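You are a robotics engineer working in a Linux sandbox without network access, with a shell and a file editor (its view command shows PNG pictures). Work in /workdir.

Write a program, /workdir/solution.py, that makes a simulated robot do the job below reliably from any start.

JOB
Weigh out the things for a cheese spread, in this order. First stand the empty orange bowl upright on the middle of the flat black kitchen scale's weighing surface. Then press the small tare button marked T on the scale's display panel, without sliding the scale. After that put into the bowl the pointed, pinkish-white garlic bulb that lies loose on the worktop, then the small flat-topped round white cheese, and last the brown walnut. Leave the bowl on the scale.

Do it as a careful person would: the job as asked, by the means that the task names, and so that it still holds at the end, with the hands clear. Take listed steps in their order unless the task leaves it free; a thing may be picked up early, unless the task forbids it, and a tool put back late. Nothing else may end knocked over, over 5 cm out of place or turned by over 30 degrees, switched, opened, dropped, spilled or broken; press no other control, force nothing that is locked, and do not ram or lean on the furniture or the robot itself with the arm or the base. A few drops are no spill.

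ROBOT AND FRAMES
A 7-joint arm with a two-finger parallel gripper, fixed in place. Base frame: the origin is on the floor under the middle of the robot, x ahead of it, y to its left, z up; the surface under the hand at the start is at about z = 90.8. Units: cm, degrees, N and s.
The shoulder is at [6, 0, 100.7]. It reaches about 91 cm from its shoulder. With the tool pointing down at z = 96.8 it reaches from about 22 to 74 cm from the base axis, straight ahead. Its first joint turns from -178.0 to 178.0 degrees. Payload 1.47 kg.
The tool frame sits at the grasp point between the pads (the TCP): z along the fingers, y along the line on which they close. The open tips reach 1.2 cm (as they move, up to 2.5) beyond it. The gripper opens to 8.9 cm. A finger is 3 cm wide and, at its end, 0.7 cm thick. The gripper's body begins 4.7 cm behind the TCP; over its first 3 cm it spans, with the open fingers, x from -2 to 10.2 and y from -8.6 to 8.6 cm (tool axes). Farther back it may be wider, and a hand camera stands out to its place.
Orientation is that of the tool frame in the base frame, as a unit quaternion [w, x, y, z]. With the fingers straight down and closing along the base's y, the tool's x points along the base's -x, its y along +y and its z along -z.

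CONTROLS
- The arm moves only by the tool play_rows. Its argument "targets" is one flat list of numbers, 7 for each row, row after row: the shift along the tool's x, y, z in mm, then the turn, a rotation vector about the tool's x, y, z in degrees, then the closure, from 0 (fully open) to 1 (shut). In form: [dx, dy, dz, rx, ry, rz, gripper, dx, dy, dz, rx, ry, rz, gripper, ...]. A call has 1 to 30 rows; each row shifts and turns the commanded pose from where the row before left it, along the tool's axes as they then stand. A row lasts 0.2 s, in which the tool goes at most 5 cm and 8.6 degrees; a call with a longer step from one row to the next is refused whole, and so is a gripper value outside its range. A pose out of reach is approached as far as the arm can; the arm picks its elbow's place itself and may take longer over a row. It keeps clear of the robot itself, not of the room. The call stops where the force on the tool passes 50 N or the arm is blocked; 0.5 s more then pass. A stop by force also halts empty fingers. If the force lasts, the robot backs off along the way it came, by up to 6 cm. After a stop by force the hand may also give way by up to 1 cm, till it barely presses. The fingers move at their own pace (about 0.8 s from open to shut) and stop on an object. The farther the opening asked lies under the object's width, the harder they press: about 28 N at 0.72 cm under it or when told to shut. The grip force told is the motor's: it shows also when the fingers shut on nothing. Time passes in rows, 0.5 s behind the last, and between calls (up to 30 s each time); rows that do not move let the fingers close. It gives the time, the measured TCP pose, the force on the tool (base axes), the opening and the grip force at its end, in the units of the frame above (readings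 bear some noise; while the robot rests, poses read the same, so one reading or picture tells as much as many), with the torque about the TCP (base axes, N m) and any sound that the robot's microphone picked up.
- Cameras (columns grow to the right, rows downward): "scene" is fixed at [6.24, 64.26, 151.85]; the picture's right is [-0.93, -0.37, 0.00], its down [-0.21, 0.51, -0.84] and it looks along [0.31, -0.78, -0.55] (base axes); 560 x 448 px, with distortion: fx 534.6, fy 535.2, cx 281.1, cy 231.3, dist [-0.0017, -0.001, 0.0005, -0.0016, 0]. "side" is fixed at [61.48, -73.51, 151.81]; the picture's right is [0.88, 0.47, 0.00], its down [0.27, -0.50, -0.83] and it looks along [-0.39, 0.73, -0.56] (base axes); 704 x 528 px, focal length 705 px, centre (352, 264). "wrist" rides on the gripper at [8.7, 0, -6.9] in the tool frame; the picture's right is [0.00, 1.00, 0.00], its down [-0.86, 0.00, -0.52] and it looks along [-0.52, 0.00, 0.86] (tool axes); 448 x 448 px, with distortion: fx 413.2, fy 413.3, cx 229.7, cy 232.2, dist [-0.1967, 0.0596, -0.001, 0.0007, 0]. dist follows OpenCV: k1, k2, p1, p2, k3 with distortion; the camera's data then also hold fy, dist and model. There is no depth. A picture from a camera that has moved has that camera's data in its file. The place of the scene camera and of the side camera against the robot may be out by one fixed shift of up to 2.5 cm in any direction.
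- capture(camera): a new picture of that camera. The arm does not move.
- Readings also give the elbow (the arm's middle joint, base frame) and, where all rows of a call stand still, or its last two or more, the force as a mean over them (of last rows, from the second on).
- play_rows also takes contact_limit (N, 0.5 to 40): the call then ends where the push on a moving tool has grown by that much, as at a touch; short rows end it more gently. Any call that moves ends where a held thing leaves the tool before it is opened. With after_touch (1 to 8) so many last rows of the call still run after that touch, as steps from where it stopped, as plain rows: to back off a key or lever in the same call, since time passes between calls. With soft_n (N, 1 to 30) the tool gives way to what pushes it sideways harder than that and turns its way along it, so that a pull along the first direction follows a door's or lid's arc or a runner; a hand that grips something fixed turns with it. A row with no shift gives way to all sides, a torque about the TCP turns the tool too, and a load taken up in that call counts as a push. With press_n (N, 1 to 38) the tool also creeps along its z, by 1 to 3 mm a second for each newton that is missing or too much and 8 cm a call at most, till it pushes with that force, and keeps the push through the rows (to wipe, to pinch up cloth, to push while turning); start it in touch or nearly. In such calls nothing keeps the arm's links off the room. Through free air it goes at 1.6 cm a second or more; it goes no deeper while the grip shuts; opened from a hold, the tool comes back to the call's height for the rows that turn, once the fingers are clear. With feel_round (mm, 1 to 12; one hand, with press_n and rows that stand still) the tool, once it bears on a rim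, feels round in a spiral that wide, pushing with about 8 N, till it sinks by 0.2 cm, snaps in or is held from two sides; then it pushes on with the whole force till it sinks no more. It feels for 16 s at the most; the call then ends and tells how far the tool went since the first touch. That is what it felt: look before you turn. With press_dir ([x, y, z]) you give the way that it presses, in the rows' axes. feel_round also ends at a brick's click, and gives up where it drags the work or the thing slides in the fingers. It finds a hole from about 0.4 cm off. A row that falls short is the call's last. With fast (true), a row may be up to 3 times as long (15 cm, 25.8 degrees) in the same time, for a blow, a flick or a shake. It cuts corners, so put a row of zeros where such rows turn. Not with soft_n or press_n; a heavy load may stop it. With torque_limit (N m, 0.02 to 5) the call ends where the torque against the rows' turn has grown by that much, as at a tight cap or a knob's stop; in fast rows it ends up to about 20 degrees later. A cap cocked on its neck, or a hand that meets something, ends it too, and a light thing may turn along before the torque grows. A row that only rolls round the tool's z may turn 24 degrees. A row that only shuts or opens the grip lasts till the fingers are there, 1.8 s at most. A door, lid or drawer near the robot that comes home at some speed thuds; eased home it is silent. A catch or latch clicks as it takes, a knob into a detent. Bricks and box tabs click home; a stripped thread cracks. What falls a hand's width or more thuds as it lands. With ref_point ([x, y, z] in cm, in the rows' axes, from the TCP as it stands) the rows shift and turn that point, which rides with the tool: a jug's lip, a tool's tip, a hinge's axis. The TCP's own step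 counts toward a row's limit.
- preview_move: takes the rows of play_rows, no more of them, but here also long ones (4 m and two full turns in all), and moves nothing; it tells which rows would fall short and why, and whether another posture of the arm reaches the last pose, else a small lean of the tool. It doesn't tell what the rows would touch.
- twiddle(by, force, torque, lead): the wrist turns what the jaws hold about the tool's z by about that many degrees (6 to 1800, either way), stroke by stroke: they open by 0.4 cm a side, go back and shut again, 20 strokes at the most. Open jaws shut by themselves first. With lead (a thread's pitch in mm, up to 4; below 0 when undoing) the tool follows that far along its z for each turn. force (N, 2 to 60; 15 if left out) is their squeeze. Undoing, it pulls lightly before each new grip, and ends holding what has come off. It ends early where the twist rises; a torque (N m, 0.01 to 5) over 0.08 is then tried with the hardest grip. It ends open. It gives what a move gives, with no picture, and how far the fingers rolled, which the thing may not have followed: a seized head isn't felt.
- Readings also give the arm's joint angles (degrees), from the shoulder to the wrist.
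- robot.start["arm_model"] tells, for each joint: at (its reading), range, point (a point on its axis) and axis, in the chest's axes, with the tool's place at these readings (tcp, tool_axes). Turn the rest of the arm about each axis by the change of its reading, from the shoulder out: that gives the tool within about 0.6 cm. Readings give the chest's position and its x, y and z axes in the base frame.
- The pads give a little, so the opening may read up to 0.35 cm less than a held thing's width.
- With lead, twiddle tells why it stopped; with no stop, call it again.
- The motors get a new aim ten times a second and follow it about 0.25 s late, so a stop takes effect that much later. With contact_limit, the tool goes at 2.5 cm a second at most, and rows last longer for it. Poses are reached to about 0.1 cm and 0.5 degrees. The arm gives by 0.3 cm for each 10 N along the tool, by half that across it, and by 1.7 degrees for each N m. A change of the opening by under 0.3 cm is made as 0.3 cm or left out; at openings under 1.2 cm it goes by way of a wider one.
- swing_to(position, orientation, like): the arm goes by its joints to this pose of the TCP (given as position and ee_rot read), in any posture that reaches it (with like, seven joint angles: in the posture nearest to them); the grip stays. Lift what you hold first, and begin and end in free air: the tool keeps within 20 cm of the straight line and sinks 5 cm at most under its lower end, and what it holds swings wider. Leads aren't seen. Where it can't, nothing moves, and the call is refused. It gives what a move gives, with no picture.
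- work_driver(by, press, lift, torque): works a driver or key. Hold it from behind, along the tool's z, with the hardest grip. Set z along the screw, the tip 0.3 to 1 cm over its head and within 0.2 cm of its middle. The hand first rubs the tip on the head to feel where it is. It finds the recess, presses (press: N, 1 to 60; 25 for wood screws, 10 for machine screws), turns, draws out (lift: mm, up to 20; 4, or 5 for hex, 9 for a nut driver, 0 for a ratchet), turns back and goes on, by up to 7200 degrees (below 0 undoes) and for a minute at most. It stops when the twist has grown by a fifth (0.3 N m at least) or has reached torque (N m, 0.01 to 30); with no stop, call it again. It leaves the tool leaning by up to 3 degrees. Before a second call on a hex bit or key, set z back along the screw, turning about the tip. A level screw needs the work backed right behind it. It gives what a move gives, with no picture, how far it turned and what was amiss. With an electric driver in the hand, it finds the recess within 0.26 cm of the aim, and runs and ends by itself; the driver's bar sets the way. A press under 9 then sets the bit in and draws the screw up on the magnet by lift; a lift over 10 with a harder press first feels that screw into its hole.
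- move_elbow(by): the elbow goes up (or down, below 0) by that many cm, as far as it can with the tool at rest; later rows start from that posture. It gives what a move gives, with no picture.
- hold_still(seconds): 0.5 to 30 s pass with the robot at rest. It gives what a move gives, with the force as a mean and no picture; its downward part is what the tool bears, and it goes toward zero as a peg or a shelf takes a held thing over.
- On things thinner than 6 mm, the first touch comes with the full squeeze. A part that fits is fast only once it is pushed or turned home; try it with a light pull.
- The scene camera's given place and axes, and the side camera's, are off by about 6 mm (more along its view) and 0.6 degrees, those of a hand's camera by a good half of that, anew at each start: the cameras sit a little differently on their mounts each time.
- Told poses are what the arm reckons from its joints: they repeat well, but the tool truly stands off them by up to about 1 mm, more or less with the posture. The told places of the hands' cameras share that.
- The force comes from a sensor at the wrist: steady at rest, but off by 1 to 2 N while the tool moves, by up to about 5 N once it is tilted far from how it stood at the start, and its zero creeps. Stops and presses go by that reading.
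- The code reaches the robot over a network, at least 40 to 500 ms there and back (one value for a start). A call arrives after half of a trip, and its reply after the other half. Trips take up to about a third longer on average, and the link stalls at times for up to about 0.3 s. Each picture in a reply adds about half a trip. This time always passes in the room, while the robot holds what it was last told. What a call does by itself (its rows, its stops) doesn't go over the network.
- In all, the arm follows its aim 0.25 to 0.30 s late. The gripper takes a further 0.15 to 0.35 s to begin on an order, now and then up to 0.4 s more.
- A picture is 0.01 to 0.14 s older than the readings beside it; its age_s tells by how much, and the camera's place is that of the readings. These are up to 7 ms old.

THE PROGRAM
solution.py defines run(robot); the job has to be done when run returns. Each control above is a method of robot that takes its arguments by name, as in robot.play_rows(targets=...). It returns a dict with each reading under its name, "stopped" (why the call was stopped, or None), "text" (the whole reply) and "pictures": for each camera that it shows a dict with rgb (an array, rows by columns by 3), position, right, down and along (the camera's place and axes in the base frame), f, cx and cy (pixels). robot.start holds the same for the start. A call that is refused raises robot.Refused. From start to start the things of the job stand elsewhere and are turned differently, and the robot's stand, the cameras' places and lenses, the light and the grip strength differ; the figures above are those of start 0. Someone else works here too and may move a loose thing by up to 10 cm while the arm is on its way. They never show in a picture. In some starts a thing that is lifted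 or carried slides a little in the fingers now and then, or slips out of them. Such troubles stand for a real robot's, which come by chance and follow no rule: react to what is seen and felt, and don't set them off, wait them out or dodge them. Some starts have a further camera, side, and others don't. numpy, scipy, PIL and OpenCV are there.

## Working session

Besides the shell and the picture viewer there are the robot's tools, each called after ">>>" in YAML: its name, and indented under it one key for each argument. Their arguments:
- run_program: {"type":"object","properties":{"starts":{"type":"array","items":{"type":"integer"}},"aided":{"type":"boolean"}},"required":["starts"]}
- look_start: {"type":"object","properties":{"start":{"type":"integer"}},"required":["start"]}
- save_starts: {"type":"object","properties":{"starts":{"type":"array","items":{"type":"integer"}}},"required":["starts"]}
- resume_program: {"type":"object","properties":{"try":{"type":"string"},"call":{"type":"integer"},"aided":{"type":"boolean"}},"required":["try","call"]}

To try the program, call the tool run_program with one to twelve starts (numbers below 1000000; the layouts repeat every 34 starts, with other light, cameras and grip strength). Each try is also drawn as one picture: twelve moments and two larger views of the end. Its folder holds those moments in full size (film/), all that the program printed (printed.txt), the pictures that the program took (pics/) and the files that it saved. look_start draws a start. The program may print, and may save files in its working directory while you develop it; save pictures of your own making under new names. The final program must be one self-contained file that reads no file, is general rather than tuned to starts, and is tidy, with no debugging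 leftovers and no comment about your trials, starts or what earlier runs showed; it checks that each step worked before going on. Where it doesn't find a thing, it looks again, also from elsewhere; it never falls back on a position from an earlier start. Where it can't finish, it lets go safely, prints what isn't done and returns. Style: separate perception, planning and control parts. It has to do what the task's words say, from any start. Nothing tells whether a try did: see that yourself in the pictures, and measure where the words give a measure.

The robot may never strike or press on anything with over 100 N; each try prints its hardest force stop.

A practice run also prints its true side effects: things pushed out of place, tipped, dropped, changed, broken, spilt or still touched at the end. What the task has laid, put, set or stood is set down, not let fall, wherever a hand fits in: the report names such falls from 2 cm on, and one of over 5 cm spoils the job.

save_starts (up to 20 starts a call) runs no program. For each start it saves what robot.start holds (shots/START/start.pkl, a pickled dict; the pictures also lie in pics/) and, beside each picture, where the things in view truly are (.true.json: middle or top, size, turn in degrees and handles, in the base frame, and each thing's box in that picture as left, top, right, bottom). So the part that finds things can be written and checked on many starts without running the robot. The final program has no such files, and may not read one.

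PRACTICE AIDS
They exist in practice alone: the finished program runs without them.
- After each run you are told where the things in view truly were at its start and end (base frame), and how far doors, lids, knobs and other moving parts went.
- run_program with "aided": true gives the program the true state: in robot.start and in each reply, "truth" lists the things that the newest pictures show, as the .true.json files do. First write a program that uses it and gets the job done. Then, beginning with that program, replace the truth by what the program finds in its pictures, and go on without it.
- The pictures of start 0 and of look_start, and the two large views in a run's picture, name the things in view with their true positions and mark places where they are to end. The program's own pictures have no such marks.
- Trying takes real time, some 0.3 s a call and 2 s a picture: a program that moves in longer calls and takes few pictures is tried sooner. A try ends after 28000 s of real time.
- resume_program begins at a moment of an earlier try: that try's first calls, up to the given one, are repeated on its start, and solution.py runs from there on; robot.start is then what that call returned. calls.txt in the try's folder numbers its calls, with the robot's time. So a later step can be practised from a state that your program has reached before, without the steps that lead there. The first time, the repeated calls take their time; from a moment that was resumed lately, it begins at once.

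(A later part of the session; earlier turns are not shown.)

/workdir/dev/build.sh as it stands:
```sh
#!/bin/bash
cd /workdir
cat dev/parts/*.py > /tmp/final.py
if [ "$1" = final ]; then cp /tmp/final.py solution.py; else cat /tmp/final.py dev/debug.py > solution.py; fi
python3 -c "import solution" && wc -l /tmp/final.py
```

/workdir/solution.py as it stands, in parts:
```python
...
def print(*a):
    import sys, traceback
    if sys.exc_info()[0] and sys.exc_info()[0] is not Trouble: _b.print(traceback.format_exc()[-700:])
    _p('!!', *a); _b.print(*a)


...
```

>>> run_program:
  starts: [169,159,165,139,174,176,170,168]
  aided: true

```text
start 169: the program ran to its end; ended at 379 s after 233 calls; force stops 0; side effects: none; picture: runs/040_start169/film.png
truly, at the start (base frame, cm): cereal bowl middle [41.9, 51.7, 93.9], turned -67.0 degrees; kitchen scale pan top [18.1, 63.3, 92.2], turned -43.0 degrees; kitchen scale tare button middle [15.0, 52.0, 92.4], slid to -0.0 (shut 0.0, open 0.2); garlic middle [54.9, 15.4, 92.8], turned -142.0 degrees; goat cheese middle [56.4, 28.2, 91.9], turned -75.0 degrees; walnut middle [52.4, 35.3, 91.6], turned -125.0 degrees
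truly, at the end (base frame, cm): cereal bowl middle [18.3, 63.1, 95.7], turned -69.0 degrees; kitchen scale pan top [18.1, 63.3, 92.2], turned -43.0 degrees; kitchen scale tare button middle [15.0, 52.0, 92.4], slid to -0.0 (shut 0.0, open 0.2); garlic middle [19.0, 64.7, 96.1], turned -82.0 degrees; goat cheese middle [18.0, 61.5, 96.8], turned -70.0 degrees; walnut middle [21.8, 65.7, 98.1], turned -130.0 degrees; kitchen scale middle [16.9, 62.0, 91.3], turned -43.0 degrees; garlic jar lid middle [46.3, 74.2, 106.0], turned -133.0 degrees; wooden spoon middle [27.4, 93.6, 106.9], turned -134.0 degrees; garlic jar middle [46.3, 74.2, 97.4], turned -133.0 degrees; garlic middle [43.6, 76.4, 93.0], turned 74.0 degrees
truly, parts that move: kitchen scale tare button slides from 0 (shut) to 2 (open) mm: -0 at the start, -0 to 2 on the way, -0 at the end
Trying to stand the bowl on the middle of the scale: the bowl does not seem to be where it was.
RELEASE r 4.0 a -39 h 6.8 bowl [18.3 63.1] was [18.3, 63.1]    = set_down -1.18
REST    r 4.4 a -42 h 5.9 bowl [18.3 63.1]
Done: the bowl stands on the tared scale with the garlic, the cheese and the walnut in it.
END t 378.6 worktop 90.34 scale [18.1  63.32 92.14] bowl [18.26 63.14 92.14] cpu 36

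start 159: the program ran to its end; ended at 292 s after 209 calls; force stops 0; side effects: none; picture: runs/040_start159/film.png
truly, at the start (base frame, cm): cereal bowl middle [39.7, 39.6, 95.0], turned 20.0 degrees; kitchen scale pan top [28.1, 58.2, 93.3], turned -47.0 degrees; kitchen scale tare button middle [24.3, 47.1, 93.4], slid to -0.0 (shut 0.0, open 0.2); garlic middle [50.1, 15.1, 93.8], turned -178.0 degrees; goat cheese middle [57.6, 8.3, 93.0], turned 127.0 degrees; walnut middle [53.7, 34.0, 92.7], turned -85.0 degrees; kitchen scale middle [26.8, 57.0, 92.4], turned -47.0 degrees; garlic jar lid middle [57.6, 55.7, 107.1], turned -137.0 degrees; wooden spoon middle [39.9, 76.2, 108.0], turned -137.0 degrees; garlic jar middle [57.6, 55.7, 98.5], turned -137.0 degrees; garlic middle [55.0, 58.1, 94.1], turned 70.0 degrees
truly, at the end (base frame, cm): cereal bowl middle [27.7, 58.5, 96.8], turned 53.0 degrees; kitchen scale pan top [28.1, 58.2, 93.3], turned -47.0 degrees; kitchen scale tare button middle [24.3, 47.1, 93.4], slid to -0.0 (shut 0.0, open 0.2); garlic middle [28.4, 60.1, 97.2], turned -72.0 degrees; goat cheese middle [26.7, 57.1, 97.9], turned 168.0 degrees; walnut middle [31.7, 60.0, 98.8], turned -140.0 degrees; kitchen scale middle [26.8, 57.0, 92.4], turned -47.0 degrees; wooden spoon middle [39.9, 76.2, 108.0], turned -137.0 degrees; garlic jar lid middle [57.6, 55.7, 107.1], turned -137.0 degrees; short spatula middle [47.0, 77.1, 105.2], turned -137.0 degrees; utensil pot middle [43.7, 77.0, 99.5], turned -137.0 degrees; long spatula middle [46.3, 79.5, 107.3], turned -137.0 degrees; garlic jar middle [57.6, 55.7, 98.5], turned -137.0 degrees; garlic middle [55.0, 58.1, 94.1], turned 70.0 degrees
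truly, parts that move: kitchen scale tare button slides from 0 (shut) to 2 (open) mm: -0 at the start, -0 to 2 on the way, -0 at the end; cooker timer knob turns from 0 (shut) to 300 (open) degrees: 0 at the start, 0 to 0 on the way, 0 at the end; plate warmer knob turns from 0 (shut) to 160 (open) degrees: 0 at the start, 0 to 0 on the way, 0 at the end
RELEASE r 3.8 a -40 h 7.0 bowl [27.7 58.5] was [27.7, 58.5]    = set_down -0.77
REST    r 4.3 a -49 h 5.5 bowl [27.7 58.5]
Done: the bowl stands on the tared scale with the garlic, the cheese and the walnut in it.
END t 291.6 worktop 91.46 scale [28.08 58.23 93.26] bowl [27.62 58.6  93.27] cpu 35

start 165: the program ran to its end; ended at 364 s after 245 calls; force stops 0; side effects: none; picture: runs/040_start165/film.png
truly, at the start (base frame, cm): cereal bowl middle [42.4, 36.9, 94.2], turned -109.0 degrees; kitchen scale pan top [22.3, 43.8, 92.5], turned -43.0 degrees; kitchen scale tare button middle [19.3, 32.4, 92.6], slid to -0.0 (shut 0.0, open 0.2); garlic middle [47.8, 9.4, 93.0], turned -69.0 degrees; goat cheese middle [62.3, 3.0, 92.2], turned -60.0 degrees; walnut middle [71.3, 11.8, 91.9], turned -124.0 degrees; herb tin middle [64.8, 19.2, 93.0], turned -133.0 degrees
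truly, at the end (base frame, cm): cereal bowl middle [22.3, 43.8, 96.0], turned -81.0 degrees; kitchen scale pan top [22.3, 43.8, 92.5], turned -43.0 degrees; kitchen scale tare button middle [19.3, 32.4, 92.6], slid to -0.0 (shut 0.0, open 0.2); garlic middle [22.9, 45.2, 96.3], turned -63.0 degrees; goat cheese middle [21.2, 42.2, 97.2], turned -9.0 degrees; walnut middle [25.8, 46.3, 98.2], turned -145.0 degrees; kitchen scale middle [21.0, 42.4, 91.6], turned -43.0 degrees; garlic jar lid middle [48.3, 56.8, 106.3], turned -133.0 degrees; garlic jar middle [48.3, 56.8, 97.7], turned -133.0 degrees; wooden spoon middle [29.2, 76.0, 107.1], turned -133.0 degrees; garlic middle [45.5, 59.0, 93.3], turned 74.0 degrees
truly, parts that move: kitchen scale tare button slides from 0 (shut) to 2 (open) mm: -0 at the start, -0 to 2 on the way, -0 at the end; air fryer drawer slides from 0 (shut) to 210 (open) mm: 0 at the start, 0 to 0 on the way, 0 at the end
Trying to put the cheese into the bowl: a move did not reach its end (stopped in row 3: the held thing left the tool; the commanded pose is now the measured one).
RELEASE r 4.3 a -36 h 6.1 bowl [22.3 43.8] was [22.3, 43.8]    = set_down -0.01
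REST    r 4.3 a -34 h 5.7 bowl [22.3 43.8]
Done: the bowl stands on the tared scale with the garlic, the cheese and the walnut in it.
END t 364.1 worktop 90.73 scale [22.28 43.64 92.53] bowl [22.22 43.75 92.53] cpu 37

start 139: the program ran to its end; ended at 312 s after 216 calls; force stops 0; side effects: none; picture: runs/040_start139/film.png
truly, at the start (base frame, cm): cereal bowl middle [26.4, 43.6, 95.4], turned 157.0 degrees; kitchen scale pan top [19.3, 66.1, 93.7], turned -46.0 degrees; kitchen scale tare button middle [15.6, 54.9, 93.8], slid to -0.0 (shut 0.0, open 0.2); garlic middle [38.5, 30.4, 94.2], turned -41.0 degrees; goat cheese middle [67.8, 8.1, 93.4], turned 61.0 degrees; walnut middle [58.2, 27.3, 93.0], turned 144.0 degrees
truly, at the end (base frame, cm): cereal bowl middle [19.2, 65.9, 97.2], turned -158.0 degrees; kitchen scale pan top [19.3, 66.1, 93.7], turned -46.0 degrees; kitchen scale tare button middle [15.6, 54.9, 93.8], slid to -0.0 (shut 0.0, open 0.2); garlic middle [20.2, 67.4, 97.5], turned -59.0 degrees; goat cheese middle [18.3, 64.5, 98.2], turned 140.0 degrees; walnut middle [23.3, 67.7, 99.2], turned -130.0 degrees; kitchen scale middle [18.0, 64.8, 92.8], turned -46.0 degrees; wooden spoon middle [41.4, 84.0, 108.3], turned -137.0 degrees
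truly, parts that move: kitchen scale tare button slides from 0 (shut) to 2 (open) mm: -0 at the start, -0 to 2 on the way, -0 at the end; cooker timer knob turns from 0 (shut) to 300 (open) degrees: 0 at the start, 0 to 0 on the way, 0 at the end; plate warmer knob turns from 0 (shut) to 160 (open) degrees: 0 at the start, 0 to 0 on the way, 0 at the end; tall oven knob turns from 0 (shut) to 220 (open) degrees: 0 at the start, 0 to 0 on the way, 0 at the end
RELEASE r 4.1 a -40 h 7.2 bowl [19.2 65.9] was [19.2, 65.9]    = set_down -1.44
REST    r 4.5 a -55 h 5.5 bowl [19.2 65.9]
Done: the bowl stands on the tared scale with the garlic, the cheese and the walnut in it.
END t 312.2 worktop 91.81 scale [19.31 65.95 93.61] bowl [19.18 65.94 93.61] cpu 36

start 174: the program ran to its end; ended at 309 s after 212 calls; force stops 0; side effects: none; picture: runs/040_start174/film.png
truly, at the start (base frame, cm): cereal bowl middle [39.4, 35.2, 94.7], turned 82.0 degrees; kitchen scale pan top [20.4, 47.0, 93.0], turned -41.0 degrees; kitchen scale tare button middle [17.8, 35.6, 93.1], slid to -0.0 (shut 0.0, open 0.2); garlic middle [60.5, -4.0, 93.5], turned 112.0 degrees; goat cheese middle [70.0, 7.6, 92.7], turned -117.0 degrees; walnut middle [40.4, 10.3, 92.4], turned -84.0 degrees; kitchen scale middle [19.3, 45.7, 92.1], turned -41.0 degrees; garlic jar lid middle [47.1, 60.0, 106.8], turned -131.0 degrees
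truly, at the end (base frame, cm): cereal bowl middle [20.2, 46.9, 96.5], turned 98.0 degrees; kitchen scale pan top [20.4, 47.0, 93.0], turned -41.0 degrees; kitchen scale tare button middle [17.8, 35.6, 93.1], slid to -0.0 (shut 0.0, open 0.2); garlic middle [20.3, 48.2, 96.8], turned 122.0 degrees; goat cheese middle [20.4, 44.9, 97.8], turned -33.0 degrees; walnut middle [18.7, 50.8, 98.4], turned -71.0 degrees; kitchen scale middle [19.3, 45.7, 92.1], turned -41.0 degrees; garlic jar lid middle [47.1, 60.0, 106.8], turned -131.0 degrees; garlic jar middle [47.1, 60.0, 98.2], turned -131.0 degrees; garlic middle [44.3, 62.0, 93.8], turned 76.0 degrees
truly, parts that move: kitchen scale tare button slides from 0 (shut) to 2 (open) mm: -0 at the start, -0 to 2 on the way, -0 at the end
RELEASE r 4.1 a 35 h 6.5 bowl [20.2 46.9] was [20.2, 46.9]    = set_down -0.43
REST    r 4.2 a 38 h 5.4 bowl [20.2 46.9]
Done: the bowl stands on the tared scale with the garlic, the cheese and the walnut in it.
END t 308.6 worktop 91.20 scale [20.3  46.91 93.  ] bowl [20.06 46.86 93.  ] cpu 36

start 176: the program ran to its end; ended at 425 s after 279 calls; force stops 0; side effects: none; picture: runs/040_start176/film.png
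truly, at the start (base frame, cm): cereal bowl middle [37.3, 31.5, 94.5], turned -55.0 degrees; kitchen scale pan top [27.7, 49.5, 92.8], turned -50.0 degrees; kitchen scale tare button middle [23.3, 38.6, 92.9], slid to -0.0 (shut 0.0, open 0.2); garlic middle [48.5, 36.0, 93.3], turned 128.0 degrees; goat cheese middle [64.6, 7.0, 92.5], turned 130.0 degrees; walnut middle [43.3, 11.0, 92.1], turned -115.0 degrees
truly, at the end (base frame, cm): cereal bowl middle [27.7, 49.3, 96.3], turned -24.0 degrees; kitchen scale pan top [27.7, 49.5, 92.8], turned -50.0 degrees; kitchen scale tare button middle [23.3, 38.6, 92.9], slid to -0.0 (shut 0.0, open 0.2); garlic middle [28.1, 50.9, 96.6], turned 87.0 degrees; goat cheese middle [26.7, 47.8, 97.4], turned 172.0 degrees; walnut middle [26.2, 53.5, 98.4], turned -94.0 degrees; kitchen scale middle [26.4, 48.4, 91.9], turned -50.0 degrees; wooden spoon middle [43.8, 74.6, 107.4], turned -140.0 degrees; garlic jar lid middle [60.2, 53.2, 106.6], turned -140.0 degrees; garlic jar middle [60.2, 53.2, 98.0], turned -140.0 degrees
truly, parts that move: kitchen scale tare button slides from 0 (shut) to 2 (open) mm: -0 at the start, -0 to 2 on the way, -0 at the end; cooker timer knob turns from 0 (shut) to 300 (open) degrees: 0 at the start, 0 to 0 on the way, 0 at the end
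Trying to put the cheese into the bowl: a move did not reach its end (stopped in row 8: the held thing left the tool; the commanded pose is now the measured one).
Trying to put the cheese into the bowl: a move did not reach its end (stopped in row 3: the held thing left the tool; the commanded pose is now the measured one).
RELEASE r 4.0 a 38 h 6.8 bowl [27.7 49.3] was [27.7, 49.3]    = set_down -0.89
REST    r 4.5 a 43 h 5.6 bowl [27.7 49.3]
Done: the bowl stands on the tared scale with the garlic, the cheese and the walnut in it.
END t 424.2 worktop 90.84 scale [27.63 49.34 92.64] bowl [27.56 49.21 92.65] cpu 42

start 170: the program ran to its end; ended at 318 s after 209 calls; force stops 0; side effects: none; picture: runs/040_start170/film.png
truly, at the start (base frame, cm): cereal bowl middle [52.2, -6.0, 94.3], turned -92.0 degrees; kitchen scale pan top [40.1, 23.9, 92.6], turned -89.0 degrees; kitchen scale tare button middle [29.7, 18.4, 92.7], slid to -0.0 (shut 0.0, open 0.2); garlic middle [34.2, -36.4, 93.1], turned -135.0 degrees; goat cheese middle [38.9, -27.1, 92.3], turned 127.0 degrees; walnut middle [40.6, -15.7, 92.0], turned -99.0 degrees; herb tin middle [51.2, -24.0, 93.1], turned 1.0 degrees
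truly, at the end (base frame, cm): cereal bowl middle [39.9, 24.1, 96.1], turned -63.0 degrees; kitchen scale pan top [40.1, 23.9, 92.6], turned -89.0 degrees; kitchen scale tare button middle [29.7, 18.4, 92.7], slid to -0.0 (shut 0.0, open 0.2); garlic middle [41.4, 24.9, 96.5], turned -108.0 degrees; goat cheese middle [38.1, 23.8, 97.3], turned 163.0 degrees; walnut middle [43.8, 23.6, 98.0], turned 4.0 degrees; kitchen scale middle [38.3, 23.9, 91.7], turned -89.0 degrees
truly, parts that move: kitchen scale tare button slides from 0 (shut) to 2 (open) mm: -0 at the start, -0 to 2 on the way, -0 at the end
RELEASE r 3.7 a -42 h 6.5 bowl [39.9 24.1] was [39.9, 24.1]    = set_down -0.91
REST    r 3.9 a -43 h 5.4 bowl [39.9 24.1]
Done: the bowl stands on the tared scale with the garlic, the cheese and the walnut in it.
END t 317.4 worktop 90.89 scale [39.99 23.93 92.69] bowl [39.83 24.1  92.69] cpu 36

start 168: the program ran to its end; ended at 338 s after 211 calls; force stops 0; side effects: none; picture: runs/040_start168/film.png
truly, at the start (base frame, cm): cereal bowl middle [63.1, -9.6, 95.1], turned -14.0 degrees; kitchen scale pan top [61.2, 12.8, 93.4], turned -96.0 degrees; kitchen scale tare button middle [50.2, 8.5, 93.5], slid to -0.0 (shut 0.0, open 0.2); garlic middle [48.7, -21.1, 93.9], turned 140.0 degrees; goat cheese middle [54.7, -36.3, 93.1], turned 100.0 degrees; walnut middle [58.1, -24.7, 92.7], turned 116.0 degrees
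truly, at the end (base frame, cm): cereal bowl middle [61.2, 13.1, 96.9], turned 0.0 degrees; kitchen scale pan top [61.2, 12.8, 93.4], turned -96.0 degrees; kitchen scale tare button middle [50.2, 8.5, 93.5], slid to -0.0 (shut 0.0, open 0.2); garlic middle [62.8, 13.4, 97.2], turned -123.0 degrees; goat cheese middle [59.3, 13.1, 98.0], turned 128.0 degrees; walnut middle [64.8, 11.2, 98.7], turned 169.0 degrees; kitchen scale middle [59.4, 13.0, 92.5], turned -96.0 degrees; wooden spoon middle [89.6, 10.6, 108.0], turned 173.0 degrees
truly, parts that move: kitchen scale tare button slides from 0 (shut) to 2 (open) mm: -0 at the start, -0 to 2 on the way, -0 at the end; cooker timer knob turns from 0 (shut) to 300 (open) degrees: 0 at the start, 0 to 0 on the way, 0 at the end; plate warmer knob turns from 0 (shut) to 160 (open) degrees: 0 at the start, 0 to 0 on the way, 0 at the end; tall oven knob turns from 0 (shut) to 220 (open) degrees: 0 at the start, 0 to 0 on the way, 0 at the end
RELEASE r 3.8 a -35 h 6.8 bowl [61.2 13.1] was [61.2, 13.1]    = set_down -0.68
REST    r 4.1 a -41 h 5.3 bowl [61.2 13.1]
Done: the bowl stands on the tared scale with the garlic, the cheese and the walnut in it.
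END t 337.7 worktop 91.56 scale [61.2  12.82 93.36] bowl [61.16 13.15 93.36] cpu 34
```

```bash
cd /workdir && dev/build.sh final && cp solution.py dev/final_v7.py && awk 'length>120' solution.py | wc -l && tail -3 solution.py
```

```text
1554 /tmp/final.py
0

def run(robot):
    Job(robot).run()
```

>>> run_program:
  starts: [182,183,184,185,186,187,188,189,190,191,192]

```text
start 182: the program ran to its end; ended at 331 s after 210 calls; force stops 0; side effects: none; picture: runs/041_start182/film.png
truly, at the start (base frame, cm): cereal bowl middle [54.9, 5.5, 94.9], turned -175.0 degrees; kitchen scale pan top [55.3, 22.2, 93.2], turned -90.0 degrees; kitchen scale tare button middle [44.9, 16.7, 93.3], slid to -0.0 (shut 0.0, open 0.2); garlic middle [40.1, -0.9, 93.7], turned 108.0 degrees; goat cheese middle [45.7, -35.1, 92.9], turned 101.0 degrees; walnut middle [53.2, -16.4, 92.5], turned 20.0 degrees
truly, at the end (base frame, cm): cereal bowl middle [55.3, 22.2, 96.7], turned -160.0 degrees; kitchen scale pan top [55.3, 22.2, 93.2], turned -90.0 degrees; kitchen scale tare button middle [44.9, 16.7, 93.3], slid to -0.0 (shut 0.0, open 0.2); garlic middle [56.7, 22.7, 97.0], turned 137.0 degrees; goat cheese middle [53.5, 21.5, 97.9], turned 156.0 degrees; walnut middle [57.2, 26.0, 98.7], turned 76.0 degrees; kitchen scale middle [53.5, 22.2, 92.3], turned -90.0 degrees; garlic jar lid middle [82.5, 8.5, 107.0], turned -180.0 degrees; garlic jar middle [82.5, 8.5, 98.4], turned -180.0 degrees; garlic middle [82.2, 12.0, 94.0], turned 27.0 degrees
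truly, parts that move: kitchen scale tare button slides from 0 (shut) to 2 (open) mm: -0 at the start, -0 to 2 on the way, -0 at the end
Done: the bowl stands on the tared scale with the garlic, the cheese and the walnut in it.

start 183: the program ran to its end; ended at 334 s after 224 calls; force stops 0; side effects: none; picture: runs/041_start183/film.png
truly, at the start (base frame, cm): cereal bowl middle [51.7, 2.8, 93.8], turned 80.0 degrees; kitchen scale pan top [53.5, 21.6, 92.1], turned -92.0 degrees; kitchen scale tare button middle [42.9, 16.5, 92.2], slid to -0.0 (shut 0.0, open 0.2); garlic middle [50.0, -31.8, 92.6], turned -44.0 degrees; goat cheese middle [37.8, -26.3, 91.8], turned -86.0 degrees; walnut middle [48.7, -12.1, 91.4], turned 28.0 degrees; herb tin middle [62.6, -26.7, 92.6], turned 178.0 degrees
truly, at the end (base frame, cm): cereal bowl middle [53.6, 21.4, 95.6], turned 110.0 degrees; kitchen scale pan top [53.5, 21.6, 92.1], turned -92.0 degrees; kitchen scale tare button middle [42.9, 16.5, 92.2], slid to -0.0 (shut 0.0, open 0.2); garlic middle [54.9, 22.3, 96.0], turned 44.0 degrees; goat cheese middle [51.6, 20.9, 96.9], turned -54.0 degrees; walnut middle [55.5, 24.9, 97.8], turned 56.0 degrees; kitchen scale middle [51.7, 21.7, 91.2], turned -92.0 degrees; garlic jar lid middle [80.2, 5.5, 105.9], turned 178.0 degrees; garlic jar middle [80.2, 5.5, 97.3], turned 178.0 degrees; garlic middle [80.0, 9.0, 92.9], turned 25.0 degrees
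truly, parts that move: kitchen scale tare button slides from 0 (shut) to 2 (open) mm: -0 at the start, -0 to 2 on the way, -0 at the end; pan cupboard right door turns from 0 (shut) to 92 (open) degrees: 0 at the start, 0 to 0 on the way, 0 at the end
Trying to stand the bowl on the middle of the scale: the bowl does not seem to be where it was.
Done: the bowl stands on the tared scale with the garlic, the cheese and the walnut in it.

start 184: the program ran to its end; ended at 304 s after 207 calls; force stops 0; side effects: none; picture: runs/041_start184/film.png
truly, at the start (base frame, cm): cereal bowl middle [44.8, 29.8, 94.0], turned 103.0 degrees; kitchen scale pan top [20.1, 46.2, 92.3], turned -46.0 degrees; kitchen scale tare button middle [16.5, 35.0, 92.4], slid to -0.0 (shut 0.0, open 0.2); garlic middle [29.1, 14.7, 92.8], turned 33.0 degrees; goat cheese middle [67.0, 4.5, 92.0], turned 26.0 degrees; walnut middle [38.4, 11.6, 91.6], turned 135.0 degrees; kitchen scale middle [18.8, 44.9, 91.4], turned -46.0 degrees; garlic jar lid middle [47.8, 56.7, 106.1], turned -136.0 degrees; wooden spoon middle [29.8, 76.9, 106.9], turned -136.0 degrees; garlic jar middle [47.8, 56.7, 97.5], turned -136.0 degrees; garlic middle [45.2, 59.0, 93.0], turned 71.0 degrees; utensil pot middle [33.5, 77.7, 98.5], turned -136.0 degrees; garlic middle [52.0, 54.1, 92.8], turned -59.0 degrees
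truly, at the end (base frame, cm): cereal bowl middle [20.1, 46.1, 95.8], turned 132.0 degrees; kitchen scale pan top [20.1, 46.2, 92.3], turned -46.0 degrees; kitchen scale tare button middle [16.5, 35.0, 92.4], slid to -0.0 (shut 0.0, open 0.2); garlic middle [20.6, 47.4, 96.1], turned 134.0 degrees; goat cheese middle [19.2, 44.1, 97.1], turned 115.0 degrees; walnut middle [18.3, 49.9, 97.7], turned -76.0 degrees; kitchen scale middle [18.8, 44.9, 91.4], turned -46.0 degrees; garlic jar lid middle [47.8, 56.7, 106.1], turned -136.0 degrees; wooden spoon middle [29.8, 76.9, 106.9], turned -136.0 degrees; garlic jar middle [47.8, 56.7, 97.5], turned -136.0 degrees; garlic middle [45.2, 59.0, 93.0], turned 71.0 degrees
truly, parts that move: kitchen scale tare button slides from 0 (shut) to 2 (open) mm: -0 at the start, -0 to 2 on the way, -0 at the end
Done: the bowl stands on the tared scale with the garlic, the cheese and the walnut in it.

start 185: the program ran to its end; ended at 333 s after 211 calls; force stops 0; side effects: none; picture: runs/041_start185/film.png
truly, at the start (base frame, cm): cereal bowl middle [17.6, 40.1, 94.5], turned 20.0 degrees; kitchen scale pan top [7.0, 57.1, 92.8], turned -46.0 degrees; kitchen scale tare button middle [3.4, 45.9, 92.9], slid to -0.0 (shut 0.0, open 0.2); garlic middle [35.7, 8.1, 93.3], turned -145.0 degrees; goat cheese middle [39.1, 19.0, 92.5], turned -114.0 degrees; walnut middle [30.8, 30.6, 92.2], turned 77.0 degrees; herb tin middle [48.1, 30.1, 93.3], turned -136.0 degrees; garlic jar lid middle [45.2, 56.8, 106.6], turned -136.0 degrees
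truly, at the end (base frame, cm): cereal bowl middle [6.8, 57.0, 96.3], turned 20.0 degrees; kitchen scale pan top [7.0, 57.1, 92.8], turned -46.0 degrees; kitchen scale tare button middle [3.4, 45.9, 92.9], slid to -0.0 (shut 0.0, open 0.2); garlic middle [7.2, 58.7, 96.6], turned -69.0 degrees; goat cheese middle [6.8, 55.4, 97.4], turned -32.0 degrees; walnut middle [4.2, 60.2, 98.1], turned 136.0 degrees; kitchen scale middle [5.7, 55.9, 91.9], turned -46.0 degrees; garlic jar lid middle [45.2, 56.8, 106.6], turned -136.0 degrees
truly, parts that move: kitchen scale tare button slides from 0 (shut) to 2 (open) mm: -0 at the start, -0 to 2 on the way, -0 at the end; air fryer timer dial turns from 0 (shut) to 270 (open) degrees: 0 at the start, 0 to 0 on the way, 0 at the end
Done: the bowl stands on the tared scale with the garlic, the cheese and the walnut in it.

start 186: the program ran to its end; ended at 374 s after 209 calls; force stops 0; side effects: none; picture: runs/041_start186/film.png
truly, at the start (base frame, cm): cereal bowl middle [32.7, 23.2, 95.5], turned -39.0 degrees; kitchen scale pan top [21.4, 44.8, 93.8], turned -46.0 degrees; kitchen scale tare button middle [17.8, 33.6, 93.9], slid to -0.0 (shut 0.0, open 0.2); garlic middle [56.4, -4.4, 94.3], turned 17.0 degrees; goat cheese middle [51.4, 23.4, 93.5], turned 123.0 degrees; walnut middle [46.8, 17.1, 93.1], turned 16.0 degrees; herb tin middle [62.7, 18.0, 94.3], turned -136.0 degrees; kitchen scale middle [20.1, 43.5, 92.9], turned -46.0 degrees; garlic jar lid middle [46.8, 57.7, 107.6], turned -136.0 degrees
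truly, at the end (base frame, cm): cereal bowl middle [21.2, 44.8, 97.3], turned -10.0 degrees; kitchen scale pan top [21.4, 44.8, 93.8], turned -46.0 degrees; kitchen scale tare button middle [17.8, 33.6, 93.9], slid to -0.0 (shut 0.0, open 0.2); garlic middle [21.2, 46.2, 97.6], turned 106.0 degrees; goat cheese middle [21.2, 43.0, 98.5], turned -174.0 degrees; walnut middle [18.2, 47.4, 98.5], turned 86.0 degrees; kitchen scale middle [20.1, 43.5, 92.9], turned -46.0 degrees; garlic jar lid middle [46.8, 57.7, 107.6], turned -136.0 degrees; garlic jar middle [46.8, 57.7, 99.0], turned -136.0 degrees; garlic middle [44.2, 60.0, 94.6], turned 71.0 degrees; wooden spoon middle [28.8, 77.8, 108.4], turned -136.0 degrees
truly, parts that move: kitchen scale tare button slides from 0 (shut) to 2 (open) mm: -0 at the start, -0 to 2 on the way, -0 at the end
Done: the bowl stands on the tared scale with the garlic, the cheese and the walnut in it.

start 187: the program ran to its end; ended at 407 s after 245 calls; force stops 0; side effects: none; picture: runs/041_start187/film.png
truly, at the start (base frame, cm): cereal bowl middle [40.3, 32.9, 93.6], turned -132.0 degrees; kitchen scale pan top [26.0, 50.7, 91.9], turned -48.0 degrees; kitchen scale tare button middle [22.0, 39.7, 92.0], slid to -0.0 (shut 0.0, open 0.2); garlic middle [58.1, -1.9, 92.4], turned 172.0 degrees; goat cheese middle [56.7, 13.8, 91.6], turned 154.0 degrees; walnut middle [72.7, 12.4, 91.3], turned 15.0 degrees; kitchen scale middle [24.7, 49.5, 91.0], turned -48.0 degrees
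truly, at the end (base frame, cm): cereal bowl middle [26.1, 50.7, 95.4], turned -102.0 degrees; kitchen scale pan top [26.0, 50.7, 91.9], turned -48.0 degrees; kitchen scale tare button middle [22.0, 39.7, 92.0], slid to -0.0 (shut 0.0, open 0.2); garlic middle [27.0, 52.3, 95.8], turned -68.0 degrees; goat cheese middle [25.6, 49.0, 96.5], turned -171.0 degrees; walnut middle [30.1, 51.1, 96.4], turned 71.0 degrees; kitchen scale middle [24.7, 49.5, 91.0], turned -48.0 degrees; wooden spoon middle [41.0, 76.6, 106.5], turned -139.0 degrees; garlic jar lid middle [58.1, 55.7, 105.7], turned -138.0 degrees; garlic jar middle [58.1, 55.7, 97.1], turned -138.0 degrees
truly, parts that move: kitchen scale tare button slides from 0 (shut) to 2 (open) mm: -0 at the start, -0 to 2 on the way, -0 at the end
Trying to put the walnut into the bowl: a move did not reach its end (stopped in row 3: the held thing left the tool; the commanded pose is now the measured one).
Done: the bowl stands on the tared scale with the garlic, the cheese and the walnut in it.

start 188: the program ran to its end; ended at 303 s after 208 calls; force stops 0; side effects: none; picture: runs/041_start188/film.png
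truly, at the start (base frame, cm): cereal bowl middle [32.3, 32.9, 95.2], turned 48.0 degrees; kitchen scale pan top [20.0, 49.4, 93.5], turned -39.0 degrees; kitchen scale tare button middle [17.7, 37.9, 93.6], slid to -0.0 (shut 0.0, open 0.2); garlic middle [58.5, 12.5, 94.0], turned -102.0 degrees; goat cheese middle [55.0, 3.2, 93.2], turned 83.0 degrees; walnut middle [44.6, 26.0, 92.8], turned 36.0 degrees; kitchen scale middle [18.9, 48.1, 92.6], turned -39.0 degrees; garlic jar lid middle [45.0, 64.2, 107.3], turned -129.0 degrees; garlic jar middle [45.0, 64.2, 98.7], turned -129.0 degrees; garlic middle [42.1, 66.2, 94.3], turned 78.0 degrees; garlic middle [49.4, 62.1, 94.0], turned -52.0 degrees
truly, at the end (base frame, cm): cereal bowl middle [19.9, 49.6, 97.0], turned 78.0 degrees; kitchen scale pan top [20.0, 49.4, 93.5], turned -39.0 degrees; kitchen scale tare button middle [17.8, 37.9, 93.6], slid to -0.0 (shut 0.0, open 0.2); garlic middle [20.4, 51.1, 97.3], turned -61.0 degrees; goat cheese middle [19.4, 47.7, 98.2], turned 146.0 degrees; walnut middle [23.7, 50.1, 97.9], turned 78.0 degrees; kitchen scale middle [18.9, 48.1, 92.6], turned -39.0 degrees; garlic jar lid middle [45.0, 64.2, 107.3], turned -129.0 degrees; garlic jar middle [45.0, 64.2, 98.7], turned -129.0 degrees; wooden spoon middle [24.8, 82.2, 108.1], turned -130.0 degrees; garlic middle [42.1, 66.2, 94.3], turned 78.0 degrees
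truly, parts that move: kitchen scale tare button slides from 0 (shut) to 2 (open) mm: -0 at the start, -0 to 2 on the way, -0 at the end
Done: the bowl stands on the tared scale with the garlic, the cheese and the walnut in it.

start 189: the program ran to its end; ended at 336 s after 241 calls; force stops 0; side effects: none; picture: runs/041_start189/film.png
truly, at the start (base frame, cm): cereal bowl middle [58.6, 22.8, 95.0], turned 107.0 degrees; kitchen scale pan top [38.5, 37.1, 93.3], turned -51.0 degrees; kitchen scale tare button middle [33.8, 26.3, 93.4], slid to -0.0 (shut 0.0, open 0.2); garlic middle [53.6, -1.8, 93.8], turned -168.0 degrees; goat cheese middle [66.0, -1.3, 93.0], turned -1.0 degrees; walnut middle [79.0, -4.2, 92.6], turned 128.0 degrees; kitchen scale middle [37.1, 36.0, 92.4], turned -51.0 degrees
truly, at the end (base frame, cm): cereal bowl middle [38.3, 37.1, 96.8], turned 138.0 degrees; kitchen scale pan top [38.5, 37.1, 93.3], turned -51.0 degrees; kitchen scale tare button middle [33.8, 26.3, 93.4], slid to -0.0 (shut 0.0, open 0.2); garlic middle [39.6, 38.3, 97.1], turned -86.0 degrees; goat cheese middle [37.2, 35.7, 97.9], turned 63.0 degrees; walnut middle [37.2, 40.3, 97.6], turned 166.0 degrees; kitchen scale middle [37.1, 36.0, 92.4], turned -51.0 degrees; garlic jar lid middle [61.9, 51.5, 107.1], turned -141.0 degrees; garlic jar middle [61.9, 51.5, 98.5], turned -141.0 degrees; garlic middle [59.5, 54.0, 94.1], turned 66.0 degrees
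truly, parts that move: kitchen scale tare button slides from 0 (shut) to 2 (open) mm: -0 at the start, -0 to 2 on the way, -0 at the end; air fryer drawer slides from 0 (shut) to 210 (open) mm: 0 at the start, 0 to 0 on the way, 0 at the end
Trying to put the cheese into the bowl: it slipped from the fingers.
Done: the bowl stands on the tared scale with the garlic, the cheese and the walnut in it.

start 190: the program ran to its end; ended at 331 s after 207 calls; force stops 0; side effects: none; picture: runs/041_start190/film.png
truly, at the start (base frame, cm): cereal bowl middle [26.6, 28.0, 93.8], turned -27.0 degrees; kitchen scale pan top [11.6, 50.3, 92.1], turned -41.0 degrees; kitchen scale tare button middle [8.9, 38.8, 92.2], slid to -0.0 (shut 0.0, open 0.2); garlic middle [51.2, 13.6, 92.6], turned 46.0 degrees; goat cheese middle [57.1, -1.2, 91.8], turned -162.0 degrees; walnut middle [42.2, 38.4, 91.4], turned -12.0 degrees; herb tin middle [54.8, 26.7, 92.6], turned -131.0 degrees
truly, at the end (base frame, cm): cereal bowl middle [11.4, 50.4, 95.6], turned 3.0 degrees; kitchen scale pan top [11.6, 50.3, 92.1], turned -41.0 degrees; kitchen scale tare button middle [8.9, 38.8, 92.2], slid to -0.0 (shut 0.0, open 0.2); garlic middle [11.7, 51.8, 95.9], turned 118.0 degrees; goat cheese middle [11.1, 48.5, 96.8], turned -67.0 degrees; walnut middle [8.1, 52.0, 96.4], turned 170.0 degrees; kitchen scale middle [10.5, 48.9, 91.2], turned -41.0 degrees
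truly, parts that move: kitchen scale tare button slides from 0 (shut) to 2 (open) mm: -0 at the start, -0 to 2 on the way, -0 at the end
Done: the bowl stands on the tared scale with the garlic, the cheese and the walnut in it.

start 191: the program ran to its end; ended at 311 s after 208 calls; force stops 0; side effects: none; picture: runs/041_start191/film.png
truly, at the start (base frame, cm): cereal bowl middle [46.3, 10.7, 94.6], turned 65.0 degrees; kitchen scale pan top [38.1, 30.2, 92.9], turned -87.0 degrees; kitchen scale tare button middle [28.0, 24.2, 93.0], slid to -0.0 (shut 0.0, open 0.2); garlic middle [35.7, -29.9, 93.4], turned 138.0 degrees; goat cheese middle [42.9, -21.8, 92.6], turned 93.0 degrees; walnut middle [40.9, -8.7, 92.2], turned -148.0 degrees; kitchen scale middle [36.3, 30.1, 92.0], turned -87.0 degrees
truly, at the end (base frame, cm): cereal bowl middle [38.1, 30.0, 96.4], turned 96.0 degrees; kitchen scale pan top [38.1, 30.2, 92.9], turned -87.0 degrees; kitchen scale tare button middle [28.0, 24.2, 93.0], slid to -0.0 (shut 0.0, open 0.2); garlic middle [39.3, 31.1, 96.7], turned -87.0 degrees; goat cheese middle [36.8, 28.7, 97.6], turned 110.0 degrees; walnut middle [41.9, 29.6, 98.0], turned -151.0 degrees; kitchen scale middle [36.3, 30.1, 92.0], turned -87.0 degrees
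truly, parts that move: kitchen scale tare button slides from 0 (shut) to 2 (open) mm: -0 at the start, -0 to 2 on the way, -0 at the end; cooker timer knob turns from 0 (shut) to 300 (open) degrees: 0 at the start, 0 to 0 on the way, 0 at the end; plate warmer knob turns from 0 (shut) to 160 (open) degrees: 0 at the start, 0 to 0 on the way, 0 at the end
Done: the bowl stands on the tared scale with the garlic, the cheese and the walnut in it.

start 192: the program ran to its end; ended at 403 s after 263 calls; force stops 0; side effects: none; picture: runs/041_start192/film.png
truly, at the start (base frame, cm): cereal bowl middle [37.2, 20.8, 94.6], turned -35.0 degrees; kitchen scale pan top [28.5, 37.8, 92.9], turned -41.0 degrees; kitchen scale tare button middle [25.7, 26.3, 93.0], slid to -0.0 (shut 0.0, open 0.2); garlic middle [62.7, 20.2, 93.4], turned -29.0 degrees; goat cheese middle [59.0, -4.1, 92.6], turned 80.0 degrees; walnut middle [63.2, 8.9, 92.3], turned -20.0 degrees; kitchen scale middle [27.3, 36.4, 92.0], turned -41.0 degrees; garlic jar lid middle [48.4, 56.5, 106.7], turned -131.0 degrees; garlic jar middle [48.4, 56.5, 98.1], turned -131.0 degrees; garlic middle [45.6, 58.6, 93.7], turned 75.0 degrees; garlic middle [52.7, 54.2, 93.5], turned -55.0 degrees; garlic middle [52.0, 58.4, 93.6], turned 9.0 degrees
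truly, at the end (base frame, cm): cereal bowl middle [28.3, 37.7, 96.4], turned -5.0 degrees; kitchen scale pan top [28.5, 37.8, 92.9], turned -41.0 degrees; kitchen scale tare button middle [25.7, 26.3, 93.0], slid to -0.0 (shut 0.0, open 0.2); garlic middle [29.2, 38.8, 96.8], turned 72.0 degrees; goat cheese middle [26.7, 36.6, 97.7], turned 151.0 degrees; walnut middle [32.0, 38.1, 98.2], turned -5.0 degrees; kitchen scale middle [27.3, 36.4, 92.0], turned -41.0 degrees; garlic jar lid middle [48.4, 56.5, 106.7], turned -131.0 degrees; garlic jar middle [48.4, 56.5, 98.1], turned -131.0 degrees; garlic middle [45.6, 58.6, 93.7], turned 75.0 degrees
truly, parts that move: kitchen scale tare button slides from 0 (shut) to 2 (open) mm: -0 at the start, -0 to 2 on the way, -0 at the end
Trying to stand the bowl on the middle of the scale: the bowl does not seem to be where it was.
Trying to put the cheese into the bowl: a move did not reach its end (stopped in row 6: the held thing left the tool; the commanded pose is now the measured one).
Done: the bowl stands on the tared scale with the garlic, the cheese and the walnut in it.
```

```bash
cd /workdir && cmp solution.py dev/final_v7.py && echo same && wc -l solution.py && python -c "import ast;ast.parse(open('solution.py').read());print('ok')" && grep -nE "open\(|pickle|imwrite|truth|np\.load|np\.save|start [0-9]" solution.py | head -20
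```

```text
same
1554 solution.py
ok
```

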